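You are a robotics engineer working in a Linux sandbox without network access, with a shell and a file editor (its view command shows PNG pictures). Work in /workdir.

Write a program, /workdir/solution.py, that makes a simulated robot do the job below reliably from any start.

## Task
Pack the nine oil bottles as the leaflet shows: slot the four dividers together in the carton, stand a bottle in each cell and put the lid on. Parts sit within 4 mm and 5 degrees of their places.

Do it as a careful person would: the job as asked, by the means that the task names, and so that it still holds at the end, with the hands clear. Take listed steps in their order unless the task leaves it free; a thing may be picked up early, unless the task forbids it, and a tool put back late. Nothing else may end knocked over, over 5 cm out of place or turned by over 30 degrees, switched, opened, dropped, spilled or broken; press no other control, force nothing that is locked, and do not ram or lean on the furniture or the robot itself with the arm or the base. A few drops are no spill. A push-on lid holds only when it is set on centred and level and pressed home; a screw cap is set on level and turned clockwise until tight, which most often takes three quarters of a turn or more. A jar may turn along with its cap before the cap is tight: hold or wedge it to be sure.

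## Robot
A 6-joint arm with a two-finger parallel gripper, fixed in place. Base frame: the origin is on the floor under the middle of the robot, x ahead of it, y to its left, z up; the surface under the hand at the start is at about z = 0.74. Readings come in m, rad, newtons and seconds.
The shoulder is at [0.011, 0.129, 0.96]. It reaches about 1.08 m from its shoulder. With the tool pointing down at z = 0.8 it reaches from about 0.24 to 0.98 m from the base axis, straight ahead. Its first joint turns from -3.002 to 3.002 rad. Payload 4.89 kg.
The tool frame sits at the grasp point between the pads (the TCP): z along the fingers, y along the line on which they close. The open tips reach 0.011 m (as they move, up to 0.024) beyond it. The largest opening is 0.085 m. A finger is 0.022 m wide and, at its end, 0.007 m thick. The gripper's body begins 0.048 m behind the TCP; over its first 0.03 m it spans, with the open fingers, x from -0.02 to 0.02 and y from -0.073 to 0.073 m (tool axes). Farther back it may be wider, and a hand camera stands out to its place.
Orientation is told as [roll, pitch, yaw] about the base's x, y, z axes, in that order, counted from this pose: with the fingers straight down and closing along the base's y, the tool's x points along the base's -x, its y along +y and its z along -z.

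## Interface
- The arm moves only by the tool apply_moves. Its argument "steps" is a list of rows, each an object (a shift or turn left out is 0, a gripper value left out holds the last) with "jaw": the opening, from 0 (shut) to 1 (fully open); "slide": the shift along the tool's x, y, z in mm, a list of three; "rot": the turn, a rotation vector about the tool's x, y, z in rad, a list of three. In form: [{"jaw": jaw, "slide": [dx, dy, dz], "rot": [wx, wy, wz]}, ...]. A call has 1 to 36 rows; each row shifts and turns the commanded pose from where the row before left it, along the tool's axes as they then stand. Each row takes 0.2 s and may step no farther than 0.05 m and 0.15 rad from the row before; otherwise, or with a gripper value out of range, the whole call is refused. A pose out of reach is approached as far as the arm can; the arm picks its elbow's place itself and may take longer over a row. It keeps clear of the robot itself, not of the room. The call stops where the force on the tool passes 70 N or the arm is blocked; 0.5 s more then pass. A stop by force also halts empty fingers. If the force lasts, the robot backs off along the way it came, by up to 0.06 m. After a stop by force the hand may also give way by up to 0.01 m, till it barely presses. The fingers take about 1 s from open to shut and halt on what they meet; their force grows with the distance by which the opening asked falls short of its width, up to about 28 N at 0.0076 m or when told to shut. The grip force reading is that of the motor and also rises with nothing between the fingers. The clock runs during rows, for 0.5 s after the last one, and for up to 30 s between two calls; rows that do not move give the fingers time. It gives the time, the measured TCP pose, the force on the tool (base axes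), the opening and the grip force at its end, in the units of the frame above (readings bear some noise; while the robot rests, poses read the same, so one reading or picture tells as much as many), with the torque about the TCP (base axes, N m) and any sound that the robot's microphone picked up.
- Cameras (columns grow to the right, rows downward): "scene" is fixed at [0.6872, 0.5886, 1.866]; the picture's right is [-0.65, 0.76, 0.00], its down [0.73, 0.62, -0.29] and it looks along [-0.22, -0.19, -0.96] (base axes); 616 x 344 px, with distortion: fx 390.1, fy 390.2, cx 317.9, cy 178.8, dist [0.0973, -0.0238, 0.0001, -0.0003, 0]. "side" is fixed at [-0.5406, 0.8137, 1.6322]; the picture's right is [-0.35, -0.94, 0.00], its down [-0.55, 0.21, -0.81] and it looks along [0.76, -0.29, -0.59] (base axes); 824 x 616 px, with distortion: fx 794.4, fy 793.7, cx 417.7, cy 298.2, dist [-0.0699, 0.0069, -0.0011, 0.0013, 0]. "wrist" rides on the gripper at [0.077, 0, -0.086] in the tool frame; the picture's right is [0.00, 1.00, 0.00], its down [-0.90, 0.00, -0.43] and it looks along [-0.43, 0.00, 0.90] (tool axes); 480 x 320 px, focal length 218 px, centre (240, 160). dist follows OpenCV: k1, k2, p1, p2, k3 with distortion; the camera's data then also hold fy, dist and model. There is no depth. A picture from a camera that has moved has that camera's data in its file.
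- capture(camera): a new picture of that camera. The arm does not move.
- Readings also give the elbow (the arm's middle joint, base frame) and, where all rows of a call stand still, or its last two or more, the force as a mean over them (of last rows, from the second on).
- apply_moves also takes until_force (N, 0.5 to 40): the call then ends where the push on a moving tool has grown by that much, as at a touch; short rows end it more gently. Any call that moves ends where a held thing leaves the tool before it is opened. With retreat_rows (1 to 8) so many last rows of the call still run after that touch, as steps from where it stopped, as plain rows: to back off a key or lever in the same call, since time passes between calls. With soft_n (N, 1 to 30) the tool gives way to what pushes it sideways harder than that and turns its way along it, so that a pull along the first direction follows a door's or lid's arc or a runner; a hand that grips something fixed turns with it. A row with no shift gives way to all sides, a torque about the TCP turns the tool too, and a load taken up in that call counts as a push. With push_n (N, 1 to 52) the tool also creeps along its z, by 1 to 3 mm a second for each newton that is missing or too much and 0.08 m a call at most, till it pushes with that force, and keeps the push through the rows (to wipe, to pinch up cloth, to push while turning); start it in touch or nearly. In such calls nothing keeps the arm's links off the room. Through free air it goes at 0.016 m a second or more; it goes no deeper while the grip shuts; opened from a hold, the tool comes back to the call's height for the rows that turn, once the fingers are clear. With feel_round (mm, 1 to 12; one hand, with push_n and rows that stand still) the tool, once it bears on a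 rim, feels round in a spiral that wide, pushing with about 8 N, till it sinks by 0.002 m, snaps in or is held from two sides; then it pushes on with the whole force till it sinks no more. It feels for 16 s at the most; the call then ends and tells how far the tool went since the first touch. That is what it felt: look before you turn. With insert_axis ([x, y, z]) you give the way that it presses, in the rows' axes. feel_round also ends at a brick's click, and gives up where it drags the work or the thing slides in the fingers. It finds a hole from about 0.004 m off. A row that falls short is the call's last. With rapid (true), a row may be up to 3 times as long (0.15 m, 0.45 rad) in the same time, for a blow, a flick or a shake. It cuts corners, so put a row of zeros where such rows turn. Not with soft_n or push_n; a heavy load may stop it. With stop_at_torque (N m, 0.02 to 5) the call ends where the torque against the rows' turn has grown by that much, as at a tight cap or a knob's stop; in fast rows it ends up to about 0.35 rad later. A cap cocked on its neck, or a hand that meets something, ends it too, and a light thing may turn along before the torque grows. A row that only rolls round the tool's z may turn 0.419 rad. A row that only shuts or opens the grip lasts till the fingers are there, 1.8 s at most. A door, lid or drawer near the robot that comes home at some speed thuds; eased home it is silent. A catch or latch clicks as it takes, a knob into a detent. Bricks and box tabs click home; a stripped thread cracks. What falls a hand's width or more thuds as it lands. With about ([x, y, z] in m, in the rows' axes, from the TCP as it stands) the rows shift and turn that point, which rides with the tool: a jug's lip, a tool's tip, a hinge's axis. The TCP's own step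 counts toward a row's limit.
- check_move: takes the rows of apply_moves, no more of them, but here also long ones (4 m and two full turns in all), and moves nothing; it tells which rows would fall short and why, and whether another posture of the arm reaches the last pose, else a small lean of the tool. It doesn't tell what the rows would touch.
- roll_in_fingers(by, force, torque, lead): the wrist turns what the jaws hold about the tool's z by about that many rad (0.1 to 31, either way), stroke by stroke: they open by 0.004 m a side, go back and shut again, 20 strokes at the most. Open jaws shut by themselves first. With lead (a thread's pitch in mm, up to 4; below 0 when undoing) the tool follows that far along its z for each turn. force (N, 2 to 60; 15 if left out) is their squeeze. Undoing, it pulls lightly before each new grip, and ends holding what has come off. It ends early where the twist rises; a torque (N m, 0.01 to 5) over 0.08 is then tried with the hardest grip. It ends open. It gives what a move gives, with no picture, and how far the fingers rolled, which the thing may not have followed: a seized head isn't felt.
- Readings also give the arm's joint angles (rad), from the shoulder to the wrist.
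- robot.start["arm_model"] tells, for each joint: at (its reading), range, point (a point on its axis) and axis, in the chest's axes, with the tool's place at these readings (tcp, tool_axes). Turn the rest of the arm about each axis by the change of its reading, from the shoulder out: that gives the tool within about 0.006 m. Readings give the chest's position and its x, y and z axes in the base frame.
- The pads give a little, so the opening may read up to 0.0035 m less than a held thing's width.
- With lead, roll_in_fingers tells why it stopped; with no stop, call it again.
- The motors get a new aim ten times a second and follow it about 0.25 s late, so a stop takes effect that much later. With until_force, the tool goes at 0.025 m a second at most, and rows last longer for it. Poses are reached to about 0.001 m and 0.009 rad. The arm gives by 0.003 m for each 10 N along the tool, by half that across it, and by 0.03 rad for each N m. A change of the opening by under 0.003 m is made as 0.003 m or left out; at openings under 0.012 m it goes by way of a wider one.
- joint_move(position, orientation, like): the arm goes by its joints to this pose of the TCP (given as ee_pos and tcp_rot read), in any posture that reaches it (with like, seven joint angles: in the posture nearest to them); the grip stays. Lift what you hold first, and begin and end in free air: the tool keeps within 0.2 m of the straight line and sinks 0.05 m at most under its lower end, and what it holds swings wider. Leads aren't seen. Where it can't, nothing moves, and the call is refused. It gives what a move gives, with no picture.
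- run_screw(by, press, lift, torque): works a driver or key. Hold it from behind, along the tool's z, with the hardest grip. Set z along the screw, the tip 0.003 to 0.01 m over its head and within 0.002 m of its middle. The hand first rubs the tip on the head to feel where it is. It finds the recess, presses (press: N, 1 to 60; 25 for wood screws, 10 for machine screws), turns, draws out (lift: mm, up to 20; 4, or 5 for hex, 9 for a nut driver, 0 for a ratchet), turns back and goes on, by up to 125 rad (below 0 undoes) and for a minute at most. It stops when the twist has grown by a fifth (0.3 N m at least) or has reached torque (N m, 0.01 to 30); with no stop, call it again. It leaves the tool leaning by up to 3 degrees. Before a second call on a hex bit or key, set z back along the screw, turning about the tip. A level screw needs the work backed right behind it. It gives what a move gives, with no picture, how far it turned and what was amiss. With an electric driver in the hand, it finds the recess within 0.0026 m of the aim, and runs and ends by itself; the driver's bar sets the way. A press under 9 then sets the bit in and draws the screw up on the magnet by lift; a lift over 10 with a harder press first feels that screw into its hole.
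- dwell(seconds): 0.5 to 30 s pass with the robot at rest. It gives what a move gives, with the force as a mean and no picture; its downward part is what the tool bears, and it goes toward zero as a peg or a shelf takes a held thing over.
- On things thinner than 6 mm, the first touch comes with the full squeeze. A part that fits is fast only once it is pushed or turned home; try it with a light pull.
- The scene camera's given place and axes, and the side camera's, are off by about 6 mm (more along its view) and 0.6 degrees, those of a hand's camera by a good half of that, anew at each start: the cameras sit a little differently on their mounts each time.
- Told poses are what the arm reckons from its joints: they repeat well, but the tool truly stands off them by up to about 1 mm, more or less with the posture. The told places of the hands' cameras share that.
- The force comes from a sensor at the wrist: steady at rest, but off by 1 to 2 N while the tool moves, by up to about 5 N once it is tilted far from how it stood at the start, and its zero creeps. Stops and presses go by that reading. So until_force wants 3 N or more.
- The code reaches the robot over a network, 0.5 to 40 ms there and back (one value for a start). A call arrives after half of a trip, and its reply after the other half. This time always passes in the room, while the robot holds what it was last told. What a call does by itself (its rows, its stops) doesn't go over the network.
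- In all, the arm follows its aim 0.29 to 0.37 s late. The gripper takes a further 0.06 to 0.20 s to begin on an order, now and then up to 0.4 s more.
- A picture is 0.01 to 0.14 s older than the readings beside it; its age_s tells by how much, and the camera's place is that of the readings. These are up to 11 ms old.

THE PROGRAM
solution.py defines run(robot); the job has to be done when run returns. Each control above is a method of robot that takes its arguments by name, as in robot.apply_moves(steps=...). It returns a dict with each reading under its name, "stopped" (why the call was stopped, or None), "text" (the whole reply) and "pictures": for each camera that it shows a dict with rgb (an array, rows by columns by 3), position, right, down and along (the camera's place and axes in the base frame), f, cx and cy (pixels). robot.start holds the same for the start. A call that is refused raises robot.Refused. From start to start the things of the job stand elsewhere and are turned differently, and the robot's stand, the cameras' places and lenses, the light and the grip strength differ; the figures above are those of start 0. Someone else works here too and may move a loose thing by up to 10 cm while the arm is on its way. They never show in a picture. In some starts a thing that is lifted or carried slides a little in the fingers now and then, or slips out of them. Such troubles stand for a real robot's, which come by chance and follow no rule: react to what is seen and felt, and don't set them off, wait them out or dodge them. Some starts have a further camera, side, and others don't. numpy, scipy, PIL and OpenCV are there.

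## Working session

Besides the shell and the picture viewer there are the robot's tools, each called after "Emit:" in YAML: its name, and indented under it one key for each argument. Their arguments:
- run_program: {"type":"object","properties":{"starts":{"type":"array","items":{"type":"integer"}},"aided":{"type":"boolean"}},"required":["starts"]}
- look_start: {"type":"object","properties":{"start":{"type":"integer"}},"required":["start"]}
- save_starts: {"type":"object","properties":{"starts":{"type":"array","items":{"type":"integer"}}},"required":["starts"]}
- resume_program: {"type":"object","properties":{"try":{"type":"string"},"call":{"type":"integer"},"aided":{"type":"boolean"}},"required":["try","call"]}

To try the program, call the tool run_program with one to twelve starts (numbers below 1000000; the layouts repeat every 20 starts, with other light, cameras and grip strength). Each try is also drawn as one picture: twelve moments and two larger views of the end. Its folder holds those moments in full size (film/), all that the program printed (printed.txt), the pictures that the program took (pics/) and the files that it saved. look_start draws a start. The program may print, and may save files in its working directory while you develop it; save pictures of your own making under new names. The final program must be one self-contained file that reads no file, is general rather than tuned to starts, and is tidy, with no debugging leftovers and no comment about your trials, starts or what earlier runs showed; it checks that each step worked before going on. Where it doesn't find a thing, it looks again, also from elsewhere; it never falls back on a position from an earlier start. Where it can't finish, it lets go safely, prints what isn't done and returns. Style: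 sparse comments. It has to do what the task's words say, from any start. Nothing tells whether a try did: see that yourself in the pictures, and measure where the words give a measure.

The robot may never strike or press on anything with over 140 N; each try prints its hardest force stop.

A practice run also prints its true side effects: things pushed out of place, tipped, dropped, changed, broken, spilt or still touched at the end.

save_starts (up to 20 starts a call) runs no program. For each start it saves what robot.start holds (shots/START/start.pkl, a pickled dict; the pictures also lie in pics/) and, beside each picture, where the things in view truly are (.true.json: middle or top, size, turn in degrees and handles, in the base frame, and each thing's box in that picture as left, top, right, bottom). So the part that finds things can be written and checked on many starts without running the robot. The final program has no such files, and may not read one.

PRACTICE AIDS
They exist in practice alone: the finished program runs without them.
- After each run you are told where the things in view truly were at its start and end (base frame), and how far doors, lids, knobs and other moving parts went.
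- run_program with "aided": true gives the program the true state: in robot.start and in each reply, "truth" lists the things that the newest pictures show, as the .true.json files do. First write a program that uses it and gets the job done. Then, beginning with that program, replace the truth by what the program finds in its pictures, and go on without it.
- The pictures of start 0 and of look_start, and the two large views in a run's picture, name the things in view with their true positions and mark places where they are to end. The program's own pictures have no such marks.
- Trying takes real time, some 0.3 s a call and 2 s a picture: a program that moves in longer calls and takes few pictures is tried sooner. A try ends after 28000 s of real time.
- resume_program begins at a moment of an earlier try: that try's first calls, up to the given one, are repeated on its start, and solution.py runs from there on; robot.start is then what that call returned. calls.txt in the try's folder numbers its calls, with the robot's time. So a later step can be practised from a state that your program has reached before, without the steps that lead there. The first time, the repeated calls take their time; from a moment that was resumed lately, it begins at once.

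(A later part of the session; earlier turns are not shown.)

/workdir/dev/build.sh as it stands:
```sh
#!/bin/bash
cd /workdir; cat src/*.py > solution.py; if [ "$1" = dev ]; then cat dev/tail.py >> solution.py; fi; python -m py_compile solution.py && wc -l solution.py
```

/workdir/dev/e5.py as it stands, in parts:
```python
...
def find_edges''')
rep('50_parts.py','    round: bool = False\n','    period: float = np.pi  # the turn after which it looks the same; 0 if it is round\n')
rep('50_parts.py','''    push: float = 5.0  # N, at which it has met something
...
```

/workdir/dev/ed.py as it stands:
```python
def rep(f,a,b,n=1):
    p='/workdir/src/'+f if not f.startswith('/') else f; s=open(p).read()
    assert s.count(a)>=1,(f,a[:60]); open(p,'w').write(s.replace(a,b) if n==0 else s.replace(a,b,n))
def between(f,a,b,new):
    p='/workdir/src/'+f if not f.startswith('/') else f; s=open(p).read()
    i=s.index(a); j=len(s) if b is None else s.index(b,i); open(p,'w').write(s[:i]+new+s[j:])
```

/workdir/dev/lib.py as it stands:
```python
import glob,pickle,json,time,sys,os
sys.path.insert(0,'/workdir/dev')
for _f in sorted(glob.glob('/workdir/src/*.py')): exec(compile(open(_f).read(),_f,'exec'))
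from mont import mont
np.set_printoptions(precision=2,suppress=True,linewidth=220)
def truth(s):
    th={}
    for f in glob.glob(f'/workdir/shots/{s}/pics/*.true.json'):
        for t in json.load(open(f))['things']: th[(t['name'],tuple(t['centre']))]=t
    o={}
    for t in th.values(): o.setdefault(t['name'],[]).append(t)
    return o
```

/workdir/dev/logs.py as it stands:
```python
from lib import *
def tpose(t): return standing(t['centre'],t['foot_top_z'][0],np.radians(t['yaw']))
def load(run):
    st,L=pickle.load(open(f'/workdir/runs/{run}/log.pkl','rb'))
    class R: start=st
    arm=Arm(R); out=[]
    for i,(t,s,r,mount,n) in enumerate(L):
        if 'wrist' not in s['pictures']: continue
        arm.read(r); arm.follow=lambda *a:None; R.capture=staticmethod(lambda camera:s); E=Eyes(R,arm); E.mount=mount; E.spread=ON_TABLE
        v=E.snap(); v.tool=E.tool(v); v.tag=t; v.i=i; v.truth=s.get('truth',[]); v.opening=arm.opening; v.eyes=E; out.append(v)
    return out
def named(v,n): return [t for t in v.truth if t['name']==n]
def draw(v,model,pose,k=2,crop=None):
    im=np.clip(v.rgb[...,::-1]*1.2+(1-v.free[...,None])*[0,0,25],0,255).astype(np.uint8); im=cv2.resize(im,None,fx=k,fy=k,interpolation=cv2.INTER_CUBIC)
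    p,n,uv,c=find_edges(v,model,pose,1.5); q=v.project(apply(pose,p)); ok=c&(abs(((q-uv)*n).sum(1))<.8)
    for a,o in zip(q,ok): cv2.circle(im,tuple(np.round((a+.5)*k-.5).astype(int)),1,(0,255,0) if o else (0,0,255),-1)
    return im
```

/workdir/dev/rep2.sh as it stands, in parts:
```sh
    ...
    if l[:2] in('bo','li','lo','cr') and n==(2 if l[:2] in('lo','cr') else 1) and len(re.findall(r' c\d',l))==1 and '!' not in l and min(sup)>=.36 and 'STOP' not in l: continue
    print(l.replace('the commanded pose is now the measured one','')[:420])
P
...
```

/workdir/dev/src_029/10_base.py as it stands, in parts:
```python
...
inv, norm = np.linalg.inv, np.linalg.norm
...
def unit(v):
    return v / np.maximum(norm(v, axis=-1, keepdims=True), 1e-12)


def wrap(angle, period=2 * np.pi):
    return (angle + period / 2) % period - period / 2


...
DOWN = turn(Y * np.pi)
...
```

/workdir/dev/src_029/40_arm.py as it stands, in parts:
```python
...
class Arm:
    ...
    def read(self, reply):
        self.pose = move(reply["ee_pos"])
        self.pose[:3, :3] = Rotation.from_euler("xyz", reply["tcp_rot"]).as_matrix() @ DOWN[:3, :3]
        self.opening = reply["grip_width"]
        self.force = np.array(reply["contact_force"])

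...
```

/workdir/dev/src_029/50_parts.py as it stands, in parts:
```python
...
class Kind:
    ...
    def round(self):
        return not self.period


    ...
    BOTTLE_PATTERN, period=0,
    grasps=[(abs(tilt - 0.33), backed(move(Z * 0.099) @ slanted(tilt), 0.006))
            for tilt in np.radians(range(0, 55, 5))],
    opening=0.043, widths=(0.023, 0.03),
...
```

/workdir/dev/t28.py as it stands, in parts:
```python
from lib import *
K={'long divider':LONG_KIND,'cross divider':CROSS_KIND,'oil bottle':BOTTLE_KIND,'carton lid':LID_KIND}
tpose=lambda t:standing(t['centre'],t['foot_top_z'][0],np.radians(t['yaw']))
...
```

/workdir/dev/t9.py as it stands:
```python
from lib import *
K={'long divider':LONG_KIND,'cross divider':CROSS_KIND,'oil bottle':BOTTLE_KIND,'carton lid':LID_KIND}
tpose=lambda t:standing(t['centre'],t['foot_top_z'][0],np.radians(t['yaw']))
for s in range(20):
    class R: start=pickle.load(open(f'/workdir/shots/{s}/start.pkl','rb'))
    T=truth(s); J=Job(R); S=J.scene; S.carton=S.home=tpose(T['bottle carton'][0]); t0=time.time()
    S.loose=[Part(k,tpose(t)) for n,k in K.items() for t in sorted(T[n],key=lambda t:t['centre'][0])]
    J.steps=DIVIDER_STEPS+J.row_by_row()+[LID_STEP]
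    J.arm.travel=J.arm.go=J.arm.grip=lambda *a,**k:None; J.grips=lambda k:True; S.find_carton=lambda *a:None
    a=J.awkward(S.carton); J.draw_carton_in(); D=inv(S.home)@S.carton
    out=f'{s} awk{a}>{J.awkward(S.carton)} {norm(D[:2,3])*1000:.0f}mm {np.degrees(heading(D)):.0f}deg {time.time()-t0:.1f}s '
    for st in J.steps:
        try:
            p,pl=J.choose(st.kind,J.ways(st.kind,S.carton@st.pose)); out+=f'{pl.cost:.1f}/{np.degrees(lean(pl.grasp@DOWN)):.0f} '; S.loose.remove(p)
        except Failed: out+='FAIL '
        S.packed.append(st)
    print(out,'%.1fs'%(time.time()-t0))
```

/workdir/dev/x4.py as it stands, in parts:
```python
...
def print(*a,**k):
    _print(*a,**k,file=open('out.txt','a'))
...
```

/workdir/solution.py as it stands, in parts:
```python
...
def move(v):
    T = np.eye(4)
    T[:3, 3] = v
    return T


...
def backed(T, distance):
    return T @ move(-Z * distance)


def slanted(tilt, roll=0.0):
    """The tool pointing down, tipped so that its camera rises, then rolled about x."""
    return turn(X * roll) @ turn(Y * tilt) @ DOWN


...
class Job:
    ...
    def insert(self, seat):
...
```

View /workdir/v/a.png

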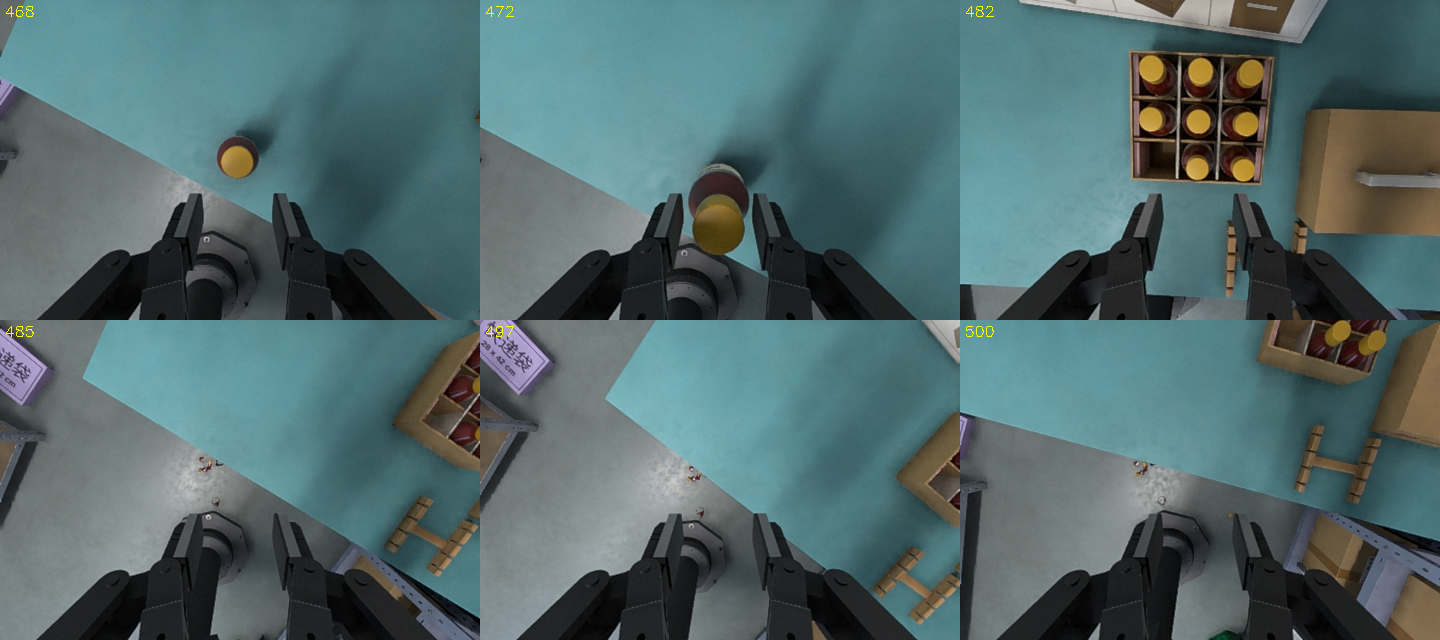

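```bash
cd /workdir && for f in runs/*/out.txt; do grep -h "STOP" $f | grep -v "^ *$" | sed "s|^|$(dirname $f | sed 's|runs/||') |" ; done | sed 's/the commanded pose is now the measured one//; s/  */ /g' | cut -c1-260 | tail -60
```

```text
012_start20 lo1@23/115 c0.0/10 <call 116 STOP None [0.4961, 0.4007, 0.9483] 0.02 ['heard: thud'] >
014_start49 cr3@25/148 c0.0/10 cr1.00[0 0 0] cr0.93[ 0 -1 1] <call 159 STOP stopped in row 10: the held thing left the tool; [0.794, 0.1928, 0.8842] 0.0 [] >
014_start49 bo11@70/387 c0.1/20 bo1.00[-1 0 0] bo0.92[0 0 0] <call 397 STOP stopped in row 10: the held thing left the tool; [0.3393, 0.4749, 0.9301] 0.0 [] >
015_start54 lo1@60/338 c0.0/10 <call 339 STOP None [0.6005, 0.4762, 0.9487] 0.02 ['heard: thud'] >
015_start66 bo8@50/293 c0.2/20 bo1.00[0 1 0] bo0.90[0 1 0] <call 303 STOP stopped in row 10: the held thing left the tool; [0.4781, 0.4748, 0.927] 0.0 [] >
016_start67 li13@77/433 c0.4/15 li0.93[0 0 0] li0.81[1 0 0] <call 444 STOP stopped in row 11: the held thing left the tool; [0.9145, 0.2116, 0.9383] 0.0 [] >
016_start73 bo5@35/214 c0.0/20 bo1.00[ 0 0 -1] bo0.96[ 0 0 -1] <call 224 STOP stopped in row 12: the held thing left the tool; [0.5957, 0.6307, 0.9694] 0.0 [] >
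017_start73 bo4@30/189 c0.0/20 bo1.00[ 1 -1 -1] bo0.96[ 1 -1 0] <call 199 STOP stopped in row 10: the held thing left the tool; [0.4928, 0.747, 0.93] 0.0 [] >
018_start64 topple@38/135 [704.8 461. ] c0.0/20 bo1.00[ 0 -1 -1] bo0.91[ 0 -1 -1] H0.82[ 1 0 -1] <call 151 STOP None [0.7486, 0.4862, 0.9393] 0.0604 ['out of reach, approached as far as the arm can: row 5 (row 5: joint 3 at its end (1 is at the shoulder); shor
019_start65 topple@33/118 [562.9 793.8] c0.0/20 bo1.00[ 0 -1 -1] bo0.91[ 0 -1 -1] <call 128 STOP stopped in row 10: the held thing left the tool; [0.5623, 0.7921, 0.9379] 0.0 [] >
020_start66 topple@10/33 [485.3 302.3] c0.0/20 bo1.00[0 0 0] bo0.94[1 1 0] <call 43 STOP stopped in row 12: the held thing left the tool; [0.4827, 0.3009, 0.97] 0.0 [] >
020_start66 topple@15/65 [343.4 436.8] c0.0/20 bo1.00[0 0 0] bo0.77[0 0 0] H0.88[0 1 1] <call 82 STOP None [0.2485, 0.4534, 0.9726] 0.0603 ['heard: crash'] >
020_start66 up@18/83 survey {'lo': 2, 'cr': 2, 'li': 1, 'bo': 7, 'fa': 1} c0.3/30 fa0.73[0 0 0]t90 fa0.74[-1 0 1]t90 <call 107 STOP None [0.4479, 0.2688, 0.8094] 0.064 ["out of reach, approached as far as the arm can: row 7 (row 7: the arm would meet the robot
020_start66 up@26/128 survey {'lo': 2, 'cr': 2, 'li': 1, 'bo': 7, 'fa': 1} c0.5/30 fa0.78[-1 0 0]t90 fa0.74[-1 0 0]t90 <call 150 STOP None [0.4485, 0.269, 0.8091] 0.064 ["out of reach, approached as far as the arm can: row 6 (row 6: the arm would meet the robo
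020_start66 up@34/171 survey {'lo': 2, 'cr': 2, 'li': 1, 'bo': 7, 'fa': 1} c0.3/30 fa0.70[0 1 0]t90 c0.3/30 fa0.67[0 1 0]t90 c0.3/30 fa0.70[0 1 0]t90 fa0.75[-1 1 1]t90 <call 205 STOP None [0.321, 0.3866, 0.8108] 0.0645 ["out of reach, approached as far as the 
020_start73 topple@27/133 [474.3 553.1] c0.0/20 bo1.00[ 1 0 -1] bo0.93[1 0 0] H0.70[ 1 -1 0] <call 147 STOP stopped in row 12: the arm was blocked (forearm on something outside); [0.3749, 0.5725, 0.8467] 0.0267 [] >
021_start77 lo0@10/33 c0.1/5 lo1.00[-1 0 0] lo0.72[-2 -1 0] H[-1 0 -2] H[-1 1 -2] ca0.84[1 0 0] <call 50 STOP stopped in row 26: the force on the tool passed its limit at 70 N (the readings are from after the stop); [0.6113, 0.5063, 0.8651] 0.0029 [] >
021_start78 bo5@35/215 c0.2/20 bo1.00[ 0 0 -1] bo0.94[ 0 0 -1] H0.88[ 1 1 -1] <call 228 STOP stopped in row 5: the held thing left the tool; [0.5195, 0.6265, 0.9826] 0.0 ['heard: thud'] >
021_start78 bo8@54/309 c0.2/20 bo1.00[ 1 0 -1] bo0.94[ 1 0 -1] <call 319 STOP stopped in row 10: the held thing left the tool; [0.6783, 0.3162, 0.9258] 0.0 [] >
021_start84 cr2@20/111 c0.1/5 cr0.90[ 0 -1 1] cr0.74[-1 -1 1] <call 121 STOP stopped in row 10: the held thing left the tool; [0.8896, 0.085, 0.8923] 0.0 [] >
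021_start84 bo12@75/423 c0.2/15 bo0.83[ 0 -1 0] bo0.70[ 0 -1 0] <call 434 STOP stopped in row 12: the held thing left the tool; [0.5701, 0.2776, 0.9689] 0.0 ['heard: thud'] >
026_start75 drop@10/33 c0.1/5 lo1.00[0 0 1] lo0.89[0 0 1] H[-1 0 0] <call 47 STOP None [0.7313, 0.1048, 0.9162] 0.0201 ['heard: thud'] >
026_start75 drop@14/50 stand1.01 stand1.09 survey {'bo': 9, 'li': 1, 'lo': 2, 'cr': 2} c0.1/5 cr0.83[0 0 1] cr0.98[ 0 -1 1] H[0 0 1] <call 70 STOP None [0.7841, 0.1479, 0.9087] 0.0201 ['heard: thud'] >
026_start75 drop@32/121 stand1.04 stand1.08 survey {'bo': 9, 'li': 1, 'lo': 2, 'cr': 2} c0.1/5 lo0.90[0 0 1] lo0.93[0 0 1] H[0 0 0] <call 141 STOP None [0.7332, 0.1039, 0.9214] 0.0201 ['heard: thud'] >
026_start75 drop@44/167 stand1.02 stand1.15 survey {'bo': 9, 'li': 1, 'lo': 2, 'cr': 2} c0.1/5 lo0.98[0 0 1] lo0.86[0 0 1] H[ 1 -1 1] <call 187 STOP None [0.7329, 0.1044, 0.9034] 0.0201 ['heard: thud'] >
026_start75 drop@50/190 stand0.95 stand1.05 survey {'bo': 9, 'li': 1, 'lo': 2, 'cr': 2} c0.1/5 cr0.98[ 0 -1 1] cr0.98[ 0 -1 1] H[0 0 0] <call 210 STOP None [0.7829, 0.1502, 0.9177] 0.0201 ['heard: thud'] >
026_start75 drop@56/213 stand0.99 stand1.04 survey {'bo': 9, 'li': 1, 'lo': 2, 'cr': 2} c0.1/5 lo0.98[0 0 1] lo0.89[ 0 -1 1] H[0 0 7]t1 <call 233 STOP None [0.7328, 0.1047, 0.9059] 0.0201 ['heard: thud'] >
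026_start75 drop@62/236 stand0.96 stand1.04 survey {'bo': 9, 'li': 1, 'lo': 2, 'cr': 2} c0.1/5 cr0.81[0 0 1] cr0.80[0 0 1] H[0 0 6] <call 257 STOP None [0.7836, 0.1499, 0.9089] 0.0201 ['heard: thud'] >
026_start76 drop@11/36 c0.1/5 lo0.95[-1 0 1] lo0.93[-1 0 1] H[0 0 0] <call 50 STOP None [0.624, 0.1522, 0.8943] 0.0199 ['heard: thud'] >
026_start76 drop@21/76 stand0.99 stand1.09 survey {'bo': 9, 'li': 1, 'lo': 2, 'cr': 2} c0.1/5 lo1.00[-1 0 1] lo0.92[-1 0 1] H[-1 0 0] <call 96 STOP None [0.6238, 0.1527, 0.903] 0.0199 ['heard: thud'] >
026_start76 drop@27/99 stand0.99 stand1.02 survey {'bo': 9, 'li': 1, 'lo': 2, 'cr': 2} c0.1/5 cr1.00[-1 0 1] cr1.00[-1 -1 1] H[-1 0 1] <call 119 STOP None [0.6809, 0.1888, 0.9196] 0.0199 ['heard: thud'] >
026_start76 drop@39/145 stand0.93 stand1.08 survey {'bo': 9, 'li': 1, 'lo': 2, 'cr': 2} c0.1/5 cr1.00[0 0 1] cr1.00[0 0 1] H[ 0 -1 0] <call 165 STOP None [0.6805, 0.189, 0.9327] 0.0199 ['heard: thud'] >
026_start76 drop@45/168 stand0.98 stand1.01 survey {'bo': 9, 'li': 1, 'lo': 2, 'cr': 2} c0.1/5 lo0.80[-1 0 1] lo0.94[-1 0 1] H[-1 -1 1] <call 188 STOP None [0.6228, 0.1536, 0.9067] 0.0199 ['heard: thud'] >
026_start76 drop@57/214 stand0.97 stand1.01 survey {'bo': 9, 'li': 1, 'lo': 2, 'cr': 2} c0.1/5 lo1.00[-1 -1 1] lo0.92[-1 -1 1] H[-1 -1 0] <call 234 STOP None [0.6229, 0.1541, 0.9028] 0.0199 ['heard: thud'] >
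026_start76 drop@63/237 stand1.01 stand1.05 survey {'bo': 9, 'li': 1, 'lo': 2, 'cr': 2} c0.1/5 cr1.00[0 0 1] cr1.00[0 0 1] H[-1 0 1] <call 257 STOP None [0.6817, 0.1883, 0.9368] 0.0199 ['heard: thud'] >
026_start80 drop@10/33 c0.1/5 lo1.00[0 0 0] lo0.90[ 0 -1 0] H[0 0 0] <call 48 STOP None [0.6373, 0.1137, 0.9258] 0.0199 ['heard: thud'] >
026_start80 drop@14/51 stand0.71 stand1.06 survey {'bo': 9, 'li': 1, 'lo': 2, 'cr': 2} c0.1/5 cr1.00[ 0 -1 0] cr1.00[ 0 -1 0] H[0 0 1] <call 72 STOP None [0.6874, 0.16, 0.9105] 0.0199 ['heard: thud'] >
026_start80 drop@32/121 stand0.96 stand1.01 survey {'bo': 9, 'li': 1, 'lo': 2, 'cr': 2} c0.1/5 lo1.00[-1 0 0] lo0.94[-1 0 0] H[ 0 -1 0] <call 141 STOP None [0.6384, 0.1123, 0.9347] 0.0199 ['heard: thud'] >
026_start80 drop@38/144 stand0.94 stand1.06 survey {'bo': 9, 'li': 1, 'lo': 2, 'cr': 2} c0.1/5 cr1.00[0 0 0] cr1.00[0 0 0] H[ 0 -1 0] <call 164 STOP None [0.6875, 0.1597, 0.9106] 0.0199 ['heard: thud'] >
026_start80 drop@56/213 stand0.97 stand1.05 survey {'bo': 9, 'li': 1, 'lo': 2, 'cr': 2} c0.1/5 lo0.80[1 0 0] lo0.92[1 0 0] H[0 1 0] <call 234 STOP None [0.6383, 0.1138, 0.917] 0.0199 ['heard: thud'] >
026_start84 drop@10/33 c0.1/5 lo0.90[-1 0 0] lo0.83[-1 -1 1] H[-1 0 0] <call 47 STOP None [0.8706, 0.0196, 0.8848] 0.02 ['heard: thud'] >
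026_start84 drop@14/50 stand0.94 stand1.10 survey {'bo': 9, 'li': 1, 'lo': 2, 'cr': 2} c0.1/5 cr0.71[-1 0 1] cr0.69[-1 0 1] H[0 0 0] <call 70 STOP None [0.8891, 0.0851, 0.9114] 0.02 ['heard: thud'] >
026_start84 drop@20/73 stand1.03 stand1.04 survey {'bo': 9, 'li': 1, 'lo': 2, 'cr': 2} c0.1/5 lo0.80[-1 0 1] lo0.88[-1 -1 1] H[-1 0 0] <call 93 STOP None [0.8707, 0.0182, 0.9358] 0.02 ['heard: thud'] >
026_start84 drop@26/96 stand1.00 stand1.06 survey {'bo': 9, 'li': 1, 'lo': 2, 'cr': 2} c0.1/5 cr0.91[-1 -1 1] cr0.69[-1 -1 1] H[0 0 0] <call 116 STOP None [0.8879, 0.0849, 0.8976] 0.02 ['heard: thud'] >
026_start84 drop@44/165 stand1.06 stand1.10 survey {'bo': 9, 'li': 1, 'lo': 2, 'cr': 2} c0.1/5 lo0.90[ 0 -1 0] lo0.75[ 0 -1 0] H[-1 0 0] <call 185 STOP None [0.8698, 0.0183, 0.8995] 0.02 ['heard: thud'] >
026_start84 drop@56/211 stand1.00 stand0.96 survey {'bo': 9, 'li': 1, 'lo': 2, 'cr': 2} c0.1/5 lo0.74[ 4 -4 -1]t3 lo0.54[ 4 -3 -1]t3 H[4 0 0] <call 233 STOP None [0.8687, 0.0232, 0.9255] 0.02 ['heard: thud'] >
026_start84 drop@62/236 stand0.88 stand0.97 survey {'bo': 9, 'li': 1, 'lo': 2, 'cr': 2} c0.1/5 cr0.81[-1 2 1]t3 cr0.81[-1 1 1]t3 H[0 0 1] <call 258 STOP None [0.8893, 0.0917, 0.9105] 0.02 ['heard: thud'] >
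027_start79 up@36/179 survey {'bo': 6, 'lo': 2, 'cr': 2, 'li': 1, 'fa': 3} c2.9/36 fa0.65[ 0 0 -1]t90 fa0.82[-1 -1 0]t90 <call 199 STOP stopped in row 13: the arm was blocked (forearm on something outside); [0.6008, 0.7967, 0.7933] 0.0452 [] >
027_start82 up@20/94 survey {'bo': 8, 'lo': 2, 'cr': 2, 'li': 1, 'fa': 2} c1.9/36 fa0.70[-1 1 0]t90 fa0.78[-1 1 1]t90 <call 113 STOP stopped in row 6: the arm was blocked (forearm on something outside); [0.6119, 0.8485, 0.8871] 0.0451 [] >
027_start82 up@47/254 survey {'bo': 7, 'lo': 2, 'cr': 2, 'li': 1, 'fa': 1} c2.0/36 fa0.70[0 0 0]t90 fa0.58[0 1 0]t90 <call 268 STOP stopped in row 8: the held thing left the tool; [0.6063, 0.2649, 0.8212] 0.0115 [] >
028_start90 bo8@50/291 c0.3/15 bo0.93[ 1 0 -2] bo0.71[ 1 0 -2] <call 302 STOP stopped in row 12: the held thing left the tool; [0.3402, 0.6603, 0.9545] 0.0 [] >
028_start93 cr2@20/112 c0.1/5 cr1.00[0 0 0] cr0.71[0 0 1] <call 123 STOP stopped in row 10: the held thing left the tool; [0.7298, 0.23, 0.8835] 0.0 [] >
028_start93 cr2@23/129 stand1.06 stand1.11 survey {'bo': 9, 'li': 1, 'cr': 2} c0.1/5 cr1.00[0 0 0] cr0.64[ 0 -1 0] <call 145 STOP stopped in row 10: the held thing left the tool; [0.7277, 0.2318, 0.882] 0.0 [] >
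028_start97 lo0@10/33 c0.1/5 lo1.00[0 0 0] lo0.91[-1 0 1] <call 43 STOP stopped in row 10: the held thing left the tool; [0.8076, 0.096, 0.8907] 0.0 [] >
028_start97 bo7@50/289 c0.0/20 bo1.00[ 0 0 -1] bo0.87[ 0 0 -1] <call 300 STOP stopped in row 12: the held thing left the tool; [0.423, 0.5747, 0.9702] 0.0 ['heard: thud'] >
```

```bash
cd /workdir/dev && cat > t29.py <<'E'
from logs import *
import re
for f in sorted(glob.glob('/workdir/runs/0[12]*/out.txt')):
    d=os.path.dirname(f); txt=open(f).read()
    ms=[m for m in re.finditer(r'\n(bo\d+|topple)@[^\n]*?<call (\d+) STOP stopped in row (\d+): the held thing left[^\[]*(\[[^\]]*\])',txt)]
    if not ms or not os.path.exists(d+'/log.pkl'): continue
    st,L=pickle.load(open(d+'/log.pkl','rb'))
    for m in ms:
        n=int(m[2]); before=[e for e in L if e[-1]<n and 'approach' in e[0]][-1]; after=[e for e in L if e[-1]>n]
        r=before[2]; R=Rotation.from_euler('xyz',r['tcp_rot']).as_matrix()@DOWN[:3,:3]
        B=[t for t in before[1]['truth'] if t['name']=='oil bottle']
        b=min(B,key=lambda t:norm(np.subtract(t['centre'][:2],r['ee_pos'][:2])))
        fw=unit(R[:2,2]); lf=np.array([-fw[1],fw[0]])
        res=None
        for e in after[:6]:
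            for t in e[1].get('truth',[]):
                if t['name']=='oil bottle':
                    dv=np.subtract(t['centre'][:2],b['centre'][:2])
                    if t['tilt']>45 or norm(dv)<.04: res=(np.array([dv@fw,dv@lf])*1000,t['tilt'],np.degrees(wrap(np.radians(t['yaw'])-np.arctan2(fw[1],fw[0]))).round())
            if res: break
        print(os.path.basename(d),m[1],'row',m[3],'rise %.0f'%(1000*(eval(m[4])[2]-r['ee_pos'][2])),'tilt %.0f'%np.degrees(np.arccos(-R[2,2])),res)
E
python t29.py
```

```text
014_start49 bo11 row 10 rise 86 tilt 20 (array([0.56, 1.3 ]), 0, np.float64(117.0))
015_start66 bo8 row 10 rise 83 tilt 20 (array([0.64, 2.75]), 0, np.float64(151.0))
016_start73 bo5 row 12 rise 125 tilt 20 (array([31.61, 74.6 ]), 90, np.float64(157.0))
017_start73 bo4 row 10 rise 87 tilt 20 (array([ 0.37, -0.93]), 0, np.float64(-110.0))
019_start65 topple row 10 rise 94 tilt 20 (array([ 77.34, -23.79]), 90, np.float64(73.0))
020_start66 topple row 12 rise 126 tilt 20 (array([  1.89, -85.54]), 90, np.float64(-178.0))
021_start78 bo5 row 5 rise 139 tilt 20 (array([ 79.32, -16.54]), 90, np.float64(80.0))
021_start78 bo8 row 10 rise 83 tilt 20 (array([147.  , 437.46]), 90, np.float64(110.0))
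021_start84 bo12 row 12 rise 124 tilt 15 (array([73.41, 30.27]), 90, np.float64(-69.0))
028_start90 bo8 row 12 rise 112 tilt 15 (array([27.05, 73.41]), 90, np.float64(-18.0))
028_start97 bo7 row 12 rise 126 tilt 20 (array([ 59.09, -58.3 ]), 90, np.float64(45.0))
```

```bash
cd /workdir && cp -r src dev/src_030 && cp solution.py dev/solution_030.py && python - <<'E'
import sys; sys.path.insert(0,'dev')
from ed import rep
rep('50_parts.py', """    grasps=[(abs(tilt - 0.33), backed(move(Z * 0.099) @ slanted(tilt), 0.006))
""", """    grasps=[(0.45 * tilt if tilt else -0.4, backed(move(Z * 0.099) @ slanted(tilt), 0.006))
""")
E
cd dev && python t9.py | awk '{printf "%s: ",$1; for(i=10;i<=18;i++) printf "%s ",$i; print ""}'; cd .. && dev/build.sh dev
```

```text
0: -0.4/0 -0.3/0 -0.3/0 -0.4/0 -0.3/0 -0.3/0 -0.4/0 -0.2/0 -0.3/0 
1: -0.4/0 -0.4/0 -0.4/0 -0.2/0 -0.2/0 -0.2/0 -0.2/0 -0.2/0 -0.2/0 
2: -0.4/0 -0.2/0 -0.2/0 -0.4/0 -0.2/0 -0.2/0 -0.4/0 0.3/15 0.6/35 
3: 0.2/20 0.5/40 0.3/15 0.1/10 0.2/5 0.3/5 -0.4/0 -0.2/0 -0.2/0 
4: -0.4/0 -0.2/0 -0.2/0 -0.4/0 -0.2/0 -0.2/0 -0.4/0 -0.2/0 0.2/10 
5: -0.4/0 -0.4/0 -0.4/0 -0.2/0 -0.2/0 -0.3/0 -0.2/0 -0.3/0 0.2/15 
6: -0.4/0 -0.4/0 -0.4/0 -0.2/0 -0.2/0 -0.2/0 -0.2/0 -0.2/0 -0.2/0 
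7: -0.4/0 -0.2/0 -0.2/0 -0.4/0 -0.2/0 -0.2/0 -0.4/0 -0.2/0 -0.2/0 
8: -0.4/0 -0.2/0 -0.2/0 -0.4/0 -0.2/0 -0.2/0 -0.4/0 -0.2/0 -0.2/0 
9: -0.4/0 -0.3/0 -0.3/0 -0.4/0 -0.3/0 -0.3/0 -0.4/0 -0.3/0 -0.3/0 
10: -0.4/0 -0.4/0 -0.4/0 -0.2/0 -0.2/0 -0.1/0 -0.2/0 -0.2/0 -0.2/0 
11: -0.4/0 -0.4/0 -0.4/0 -0.3/0 -0.3/0 -0.3/0 -0.3/0 -0.3/0 0.4/20 
12: 0.2/20 0.1/10 -0.4/0 0.4/20 0.3/5 -0.2/0 0.3/15 0.3/5 -0.2/0 
13: -0.4/0 -0.3/0 -0.2/0 -0.4/0 -0.3/0 -0.2/0 -0.4/0 -0.3/0 -0.2/0 
14: 0.1/10 -0.2/0 -0.2/0 -0.4/0 -0.2/0 -0.2/0 -0.4/0 -0.2/0 0.3/15 
15: -0.4/0 -0.2/0 -0.2/0 -0.4/0 -0.2/0 -0.2/0 -0.4/0 -0.2/0 0.3/15 
16: -0.4/0 -0.2/0 -0.3/0 -0.4/0 -0.2/0 -0.3/0 -0.4/0 -0.2/0 0.3/10 
17: -0.4/0 -0.4/0 -0.4/0 -0.2/0 -0.2/0 -0.2/0 -0.2/0 -0.2/0 -0.2/0 
18: 0.2/20 0.3/5 0.3/5 -0.4/0 -0.2/0 -0.2/0 -0.4/0 -0.2/0 -0.2/0 
19: 0.2/20 0.3/25 0.3/15 0.1/10 0.1/5 0.2/5 -0.4/0 -0.3/0 -0.3/0 
1477 solution.py
```

Emit:
run_program:
  starts: [223,78,84,90,97,73,66]
  aided: true

```text
start 223: the program ran to its end; ended at 819 s after 468 calls; force stops 0; side effects: none; picture: runs/031_start223/film.png
truly, at the start (base frame, m): bottle carton middle [0.776, 0.552, 0.776], turned 136.0 degrees; long divider middle [0.657, 0.244, 0.778], turned -42.0 degrees; cross divider middle [0.702, 0.295, 0.778], turned -42.0 degrees; long divider middle [0.679, 0.27, 0.778], turned -42.0 degrees; cross divider middle [0.725, 0.32, 0.778], turned -42.0 degrees; oil bottle middle [0.543, 0.661, 0.794], turned 18.0 degrees; oil bottle middle [0.271, 0.719, 0.794], turned -14.0 degrees; oil bottle middle [0.531, 0.467, 0.794], turned 37.0 degrees; oil bottle middle [0.667, 0.47, 0.794], turned 130.0 degrees; oil bottle middle [0.589, 0.541, 0.794], turned -81.0 degrees; oil bottle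 middle [0.331, 0.588, 0.794], turned 123.0 degrees; oil bottle middle [0.648, 0.706, 0.794], turned -141.0 degrees; oil bottle middle [0.536, 0.921, 0.794], turned 31.0 degrees; oil bottle middle [0.425, 0.788, 0.794], turned -6.0 degrees; carton lid middle [0.917, 0.31, 0.789], turned 137.0 degrees
truly, at the end (base frame, m): bottle carton middle [0.766, 0.541, 0.776], turned 136.0 degrees; long divider middle [0.747, 0.521, 0.776], turned -44.0 degrees; cross divider middle [0.746, 0.56, 0.776], turned -134.0 degrees; long divider middle [0.785, 0.561, 0.776], turned -44.0 degrees; cross divider middle [0.786, 0.523, 0.776], turned -133.0 degrees; oil bottle middle [0.765, 0.619, 0.798], turned -38.0 degrees; oil bottle middle [0.725, 0.578, 0.798], turned -4.0 degrees; oil bottle middle [0.767, 0.464, 0.798], turned 25.0 degrees; oil bottle middle [0.806, 0.504, 0.798], turned 126.0 degrees; oil bottle middle [0.766, 0.541, 0.798], turned -46.0 degrees; oil bottle middle [0.729, 0.501, 0.798], turned 138.0 degrees; oil bottle middle [0.844, 0.541, 0.798], turned -157.0 degrees; oil bottle middle [0.687, 0.539, 0.798], turned 9.0 degrees; oil bottle middle [0.803, 0.58, 0.798], turned -77.0 degrees; carton lid middle [0.766, 0.54, 0.835], turned 137.0 degrees; divider stand middle [0.691, 0.282, 0.752], turned -42.0 degrees
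Done: the dividers and the nine bottles are in the carton, and the lid is on.

start 78: the program ran to its end; ended at 782 s after 469 calls; force stops 0; side effects: none; picture: runs/031_start78/film.png
truly, at the start (base frame, m): bottle carton middle [0.713, 0.537, 0.776], turned -45.0 degrees; long divider middle [0.826, 0.066, 0.778], turned -51.0 degrees; cross divider middle [0.879, 0.108, 0.778], turned -51.0 degrees; long divider middle [0.853, 0.087, 0.778], turned -51.0 degrees; cross divider middle [0.906, 0.13, 0.778], turned -51.0 degrees; oil bottle middle [0.758, 0.233, 0.794], turned -102.0 degrees; oil bottle middle [0.498, 0.44, 0.794], turned -151.0 degrees; oil bottle middle [0.368, 0.525, 0.794], turned -177.0 degrees; oil bottle middle [0.521, 0.616, 0.794], turned 46.0 degrees; oil bottle middle [0.355, 0.657, 0.794], turned 136.0 degrees; oil bottle middle [0.681, 0.317, 0.794], turned 54.0 degrees; oil bottle middle [0.478, 0.555, 0.794], turned -24.0 degrees; oil bottle middle [0.498, 0.692, 0.794], turned 114.0 degrees; oil bottle middle [0.703, 0.718, 0.794], turned 133.0 degrees; carton lid middle [1.005, 0.245, 0.789], turned 38.0 degrees; divider stand middle [0.866, 0.098, 0.752], turned -51.0 degrees
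truly, at the end (base frame, m): bottle carton middle [0.712, 0.538, 0.776], turned -45.0 degrees; long divider middle [0.693, 0.519, 0.776], turned -45.0 degrees; cross divider middle [0.693, 0.557, 0.776], turned -135.0 degrees; long divider middle [0.732, 0.557, 0.776], turned -45.0 degrees; cross divider middle [0.732, 0.519, 0.776], turned -135.0 degrees; oil bottle middle [0.751, 0.499, 0.798], turned -85.0 degrees; oil bottle middle [0.674, 0.499, 0.798], turned -114.0 degrees; oil bottle middle [0.634, 0.539, 0.798], turned -164.0 degrees; oil bottle middle [0.712, 0.616, 0.798], turned 67.0 degrees; oil bottle middle [0.712, 0.538, 0.798], turned 153.0 degrees; oil bottle middle [0.674, 0.577, 0.798], turned 99.0 degrees; oil bottle middle [0.711, 0.461, 0.798], turned -39.0 degrees; oil bottle middle [0.751, 0.577, 0.798], turned 52.0 degrees; oil bottle middle [0.79, 0.538, 0.798], turned 121.0 degrees; carton lid middle [0.713, 0.539, 0.835], turned -45.0 degrees; leaflet middle [0.996, 0.639, 0.873], turned -47.0 degrees
Done: the dividers and the nine bottles are in the carton, and the lid is on.

start 84: the program ran to its end; ended at 897 s after 491 calls; force stops 0; side effects: none; picture: runs/031_start84/film.png
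truly, at the start (base frame, m): bottle carton middle [0.765, 0.328, 0.776], turned -44.0 degrees; long divider middle [0.871, 0.02, 0.778], turned -16.0 degrees; cross divider middle [0.89, 0.085, 0.778], turned -16.0 degrees; long divider middle [0.88, 0.053, 0.778], turned -16.0 degrees; cross divider middle [0.899, 0.118, 0.778], turned -16.0 degrees; oil bottle middle [0.484, 0.432, 0.794], turned -3.0 degrees; oil bottle middle [0.653, 0.622, 0.794], turned -146.0 degrees; oil bottle middle [0.523, 0.52, 0.794], turned -119.0 degrees; oil bottle middle [0.861, 0.458, 0.794], turned 153.0 degrees; oil bottle middle [0.704, 0.46, 0.794], turned -139.0 degrees; oil bottle middle [0.571, 0.278, 0.794], turned -26.0 degrees; oil bottle middle [0.613, 0.547, 0.794], turned -92.0 degrees; oil bottle middle [0.769, 0.512, 0.794], turned 135.0 degrees; oil bottle middle [0.459, 0.593, 0.794], turned 140.0 degrees; carton lid middle [1.077, 0.249, 0.789], turned 73.0 degrees
truly, at the end (base frame, m): bottle carton middle [0.764, 0.329, 0.776], turned -45.0 degrees; long divider middle [0.745, 0.31, 0.776], turned 135.0 degrees; cross divider middle [0.745, 0.349, 0.776], turned -135.0 degrees; long divider middle [0.784, 0.35, 0.776], turned 135.0 degrees; cross divider middle [0.783, 0.311, 0.776], turned -135.0 degrees; oil bottle middle [0.765, 0.252, 0.798], turned -33.0 degrees; oil bottle middle [0.804, 0.367, 0.798], turned 165.0 degrees; oil bottle middle [0.724, 0.368, 0.798], turned -163.0 degrees; oil bottle middle [0.687, 0.328, 0.798], turned 124.0 degrees; oil bottle middle [0.764, 0.407, 0.798], turned -173.0 degrees; oil bottle middle [0.727, 0.289, 0.798], turned -60.0 degrees; oil bottle middle [0.765, 0.329, 0.798], turned -140.0 degrees; oil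 bottle middle [0.842, 0.329, 0.798], turned 122.0 degrees; oil bottle middle [0.804, 0.29, 0.798], turned 106.0 degrees; carton lid middle [0.766, 0.33, 0.835], turned 135.0 degrees; divider stand middle [0.885, 0.068, 0.752], turned -16.0 degrees
Setback: the bottle slipped out of the fingers.
Setback: the lid slipped out of the fingers.
Done: the dividers and the nine bottles are in the carton, and the lid is on.

start 90: the program ran to its end; ended at 865 s after 455 calls; force stops 0; side effects: none; picture: runs/031_start90/film.png
truly, at the start (base frame, m): bottle carton middle [0.647, 0.407, 0.776], turned 69.0 degrees; long divider middle [0.669, 0.083, 0.778], turned -48.0 degrees; cross divider middle [0.72, 0.129, 0.778], turned -48.0 degrees; long divider middle [0.694, 0.106, 0.778], turned -48.0 degrees; cross divider middle [0.745, 0.151, 0.778], turned -48.0 degrees; oil bottle middle [0.439, 0.742, 0.794], turned 146.0 degrees; oil bottle middle [0.317, 0.78, 0.794], turned -49.0 degrees; oil bottle middle [0.369, 0.515, 0.794], turned 102.0 degrees; oil bottle middle [0.261, 0.553, 0.794], turned 63.0 degrees; oil bottle middle [0.467, 0.34, 0.794], turned -96.0 degrees; oil bottle middle [0.505, 0.623, 0.794], turned -82.0 degrees; oil bottle middle [0.581, 0.577, 0.794], turned -171.0 degrees; oil bottle middle [0.341, 0.662, 0.794], turned -20.0 degrees; oil bottle middle [0.414, 0.413, 0.794], turned 168.0 degrees; carton lid middle [0.94, 0.327, 0.789], turned 16.0 degrees
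truly, at the end (base frame, m): bottle carton middle [0.648, 0.41, 0.776], turned 69.0 degrees; long divider middle [0.623, 0.421, 0.776], turned 69.0 degrees; cross divider middle [0.659, 0.436, 0.776], turned 159.0 degrees; long divider middle [0.674, 0.401, 0.776], turned -111.0 degrees; cross divider middle [0.639, 0.386, 0.776], turned 159.0 degrees; oil bottle middle [0.719, 0.442, 0.798], turned 118.0 degrees; oil bottle middle [0.699, 0.393, 0.798], turned -89.0 degrees; oil bottle middle [0.629, 0.361, 0.798], turned 46.0 degrees; oil bottle middle [0.617, 0.483, 0.798], turned 5.0 degrees; oil bottle middle [0.577, 0.38, 0.798], turned -131.0 degrees; oil bottle middle [0.668, 0.461, 0.798], turned -127.0 degrees; oil bottle middle [0.679, 0.34, 0.798], turned 169.0 degrees; oil bottle middle [0.648, 0.411, 0.798], turned -80.0 degrees; oil bottle middle [0.596, 0.431, 0.798], turned 130.0 degrees; carton lid middle [0.648, 0.412, 0.835], turned 69.0 degrees; divider stand middle [0.708, 0.118, 0.752], turned -48.0 degrees
Done: the dividers and the nine bottles are in the carton, and the lid is on.

start 97: the program ran to its end; ended at 848 s after 455 calls; force stops 0; side effects: none; picture: runs/031_start97/film.png
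truly, at the start (base frame, m): bottle carton middle [0.679, 0.458, 0.776], turned -125.0 degrees; long divider middle [0.809, 0.096, 0.778], turned -45.0 degrees; cross divider middle [0.857, 0.144, 0.778], turned -45.0 degrees; long divider middle [0.833, 0.12, 0.778], turned -45.0 degrees; cross divider middle [0.881, 0.168, 0.778], turned -45.0 degrees; oil bottle middle [0.672, 0.263, 0.794], turned 47.0 degrees; oil bottle middle [0.404, 0.439, 0.794], turned -56.0 degrees; oil bottle middle [0.342, 0.665, 0.794], turned 152.0 degrees; oil bottle middle [0.569, 0.271, 0.794], turned -102.0 degrees; oil bottle middle [0.508, 0.365, 0.794], turned -50.0 degrees; oil bottle middle [0.504, 0.491, 0.794], turned 17.0 degrees; oil bottle middle [0.422, 0.701, 0.794], turned -61.0 degrees; oil bottle middle [0.424, 0.576, 0.794], turned 17.0 degrees; oil bottle middle [0.51, 0.739, 0.794], turned -171.0 degrees; carton lid middle [0.97, 0.445, 0.789], turned 136.0 degrees
truly, at the end (base frame, m): bottle carton middle [0.682, 0.464, 0.776], turned -125.0 degrees; long divider middle [0.66, 0.48, 0.776], turned 54.0 degrees; cross divider middle [0.698, 0.486, 0.776], turned 144.0 degrees; long divider middle [0.705, 0.449, 0.776], turned 55.0 degrees; cross divider middle [0.667, 0.442, 0.776], turned 145.0 degrees; oil bottle middle [0.683, 0.464, 0.798], turned 30.0 degrees; oil bottle middle [0.605, 0.45, 0.798], turned -97.0 degrees; oil bottle middle [0.695, 0.388, 0.798], turned 120.0 degrees; oil bottle middle [0.639, 0.496, 0.798], turned -46.0 degrees; oil bottle middle [0.67, 0.541, 0.798], turned -4.0 degrees; oil bottle middle [0.649, 0.419, 0.798], turned -24.0 degrees; oil bottle middle [0.728, 0.431, 0.798], turned -93.0 degrees; oil bottle middle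 [0.713, 0.51, 0.798], turned -31.0 degrees; oil bottle middle [0.759, 0.476, 0.798], turned 166.0 degrees; carton lid middle [0.682, 0.464, 0.835], turned 55.0 degrees; leaflet middle [0.765, 0.73, 0.873], turned -47.0 degrees
Done: the dividers and the nine bottles are in the carton, and the lid is on.

start 73: the program ran to its end; ended at 686 s after 441 calls; force stops 0; side effects: none; picture: runs/031_start73/film.png
truly, at the start (base frame, m): bottle carton middle [0.674, 0.476, 0.776], turned -53.0 degrees; long divider middle [0.686, 0.178, 0.778], turned -39.0 degrees; cross divider middle [0.729, 0.23, 0.778], turned -39.0 degrees; long divider middle [0.708, 0.204, 0.778], turned -39.0 degrees; cross divider middle [0.751, 0.257, 0.778], turned -39.0 degrees; oil bottle middle [0.478, 0.425, 0.794], turned -131.0 degrees; oil bottle middle [0.273, 0.729, 0.794], turned 127.0 degrees; oil bottle middle [0.337, 0.681, 0.794], turned 111.0 degrees; oil bottle middle [0.546, 0.312, 0.794], turned 107.0 degrees; oil bottle middle [0.476, 0.671, 0.794], turned 54.0 degrees; oil bottle middle [0.495, 0.749, 0.794], turned -40.0 degrees; oil bottle middle [0.475, 0.554, 0.794], turned 131.0 degrees; oil bottle middle [0.37, 0.489, 0.794], turned 74.0 degrees; oil bottle middle [0.597, 0.634, 0.794], turned -82.0 degrees; carton lid middle [0.973, 0.325, 0.789], turned -44.0 degrees
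truly, at the end (base frame, m): bottle carton middle [0.675, 0.48, 0.776], turned -54.0 degrees; long divider middle [0.653, 0.463, 0.776], turned 126.0 degrees; cross divider middle [0.658, 0.501, 0.776], turned -144.0 degrees; long divider middle [0.697, 0.496, 0.776], turned 126.0 degrees; cross divider middle [0.691, 0.458, 0.776], turned -144.0 degrees; oil bottle middle [0.599, 0.492, 0.798], turned -135.0 degrees; oil bottle middle [0.641, 0.523, 0.798], turned 95.0 degrees; oil bottle middle [0.675, 0.48, 0.798], turned 110.0 degrees; oil bottle middle [0.664, 0.403, 0.798], turned 137.0 degrees; oil bottle middle [0.751, 0.469, 0.798], turned 59.0 degrees; oil bottle middle [0.686, 0.556, 0.798], turned -62.0 degrees; oil bottle middle [0.707, 0.436, 0.798], turned 140.0 degrees; oil bottle middle [0.632, 0.448, 0.798], turned 84.0 degrees; oil bottle middle [0.719, 0.513, 0.798], turned -65.0 degrees; carton lid middle [0.674, 0.48, 0.835], turned -54.0 degrees; divider stand middle [0.719, 0.218, 0.752], turned -39.0 degrees
Done: the dividers and the nine bottles are in the carton, and the lid is on.

start 66: the program ran to its end; ended at 752 s after 462 calls; force stops 0; side effects: none; picture: runs/031_start66/film.png
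truly, at the start (base frame, m): bottle carton middle [0.725, 0.295, 0.776], turned -145.0 degrees; long divider middle [0.745, 0.008, 0.778], turned -48.0 degrees; cross divider middle [0.796, 0.054, 0.778], turned -48.0 degrees; long divider middle [0.771, 0.031, 0.778], turned -48.0 degrees; cross divider middle [0.821, 0.076, 0.778], turned -48.0 degrees; oil bottle middle [0.445, 0.631, 0.794], turned 50.0 degrees; oil bottle middle [0.484, 0.303, 0.794], turned -148.0 degrees; oil bottle middle [0.437, 0.401, 0.794], turned 105.0 degrees; oil bottle middle [0.344, 0.438, 0.794], turned -159.0 degrees; oil bottle middle [0.479, 0.477, 0.794], turned -144.0 degrees; oil bottle middle [0.401, 0.517, 0.794], turned -117.0 degrees; oil bottle middle [0.591, 0.518, 0.794], turned 44.0 degrees; oil bottle middle [0.622, 0.577, 0.794], turned 135.0 degrees; oil bottle middle [0.523, 0.559, 0.794], turned 99.0 degrees; carton lid middle [1.048, 0.264, 0.789], turned -51.0 degrees
truly, at the end (base frame, m): bottle carton middle [0.728, 0.299, 0.776], turned -145.0 degrees; long divider middle [0.713, 0.322, 0.776], turned 35.0 degrees; cross divider middle [0.751, 0.315, 0.776], turned 126.0 degrees; long divider middle [0.745, 0.277, 0.776], turned 35.0 degrees; cross divider middle [0.707, 0.283, 0.776], turned 126.0 degrees; oil bottle middle [0.715, 0.223, 0.798], turned 13.0 degrees; oil bottle middle [0.652, 0.313, 0.798], turned -112.0 degrees; oil bottle middle [0.74, 0.376, 0.798], turned 130.0 degrees; oil bottle middle [0.696, 0.345, 0.798], turned -145.0 degrees; oil bottle middle [0.728, 0.3, 0.798], turned -126.0 degrees; oil bottle middle [0.683, 0.268, 0.798], turned -107.0 degrees; oil bottle middle [0.76, 0.255, 0.798], turned 19.0 degrees; oil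 bottle middle [0.804, 0.286, 0.798], turned 110.0 degrees; oil bottle middle [0.774, 0.33, 0.798], turned 116.0 degrees; carton lid middle [0.729, 0.299, 0.835], turned 36.0 degrees; divider stand middle [0.783, 0.042, 0.752], turned -48.0 degrees
Done: the dividers and the nine bottles are in the carton, and the lid is on.
```

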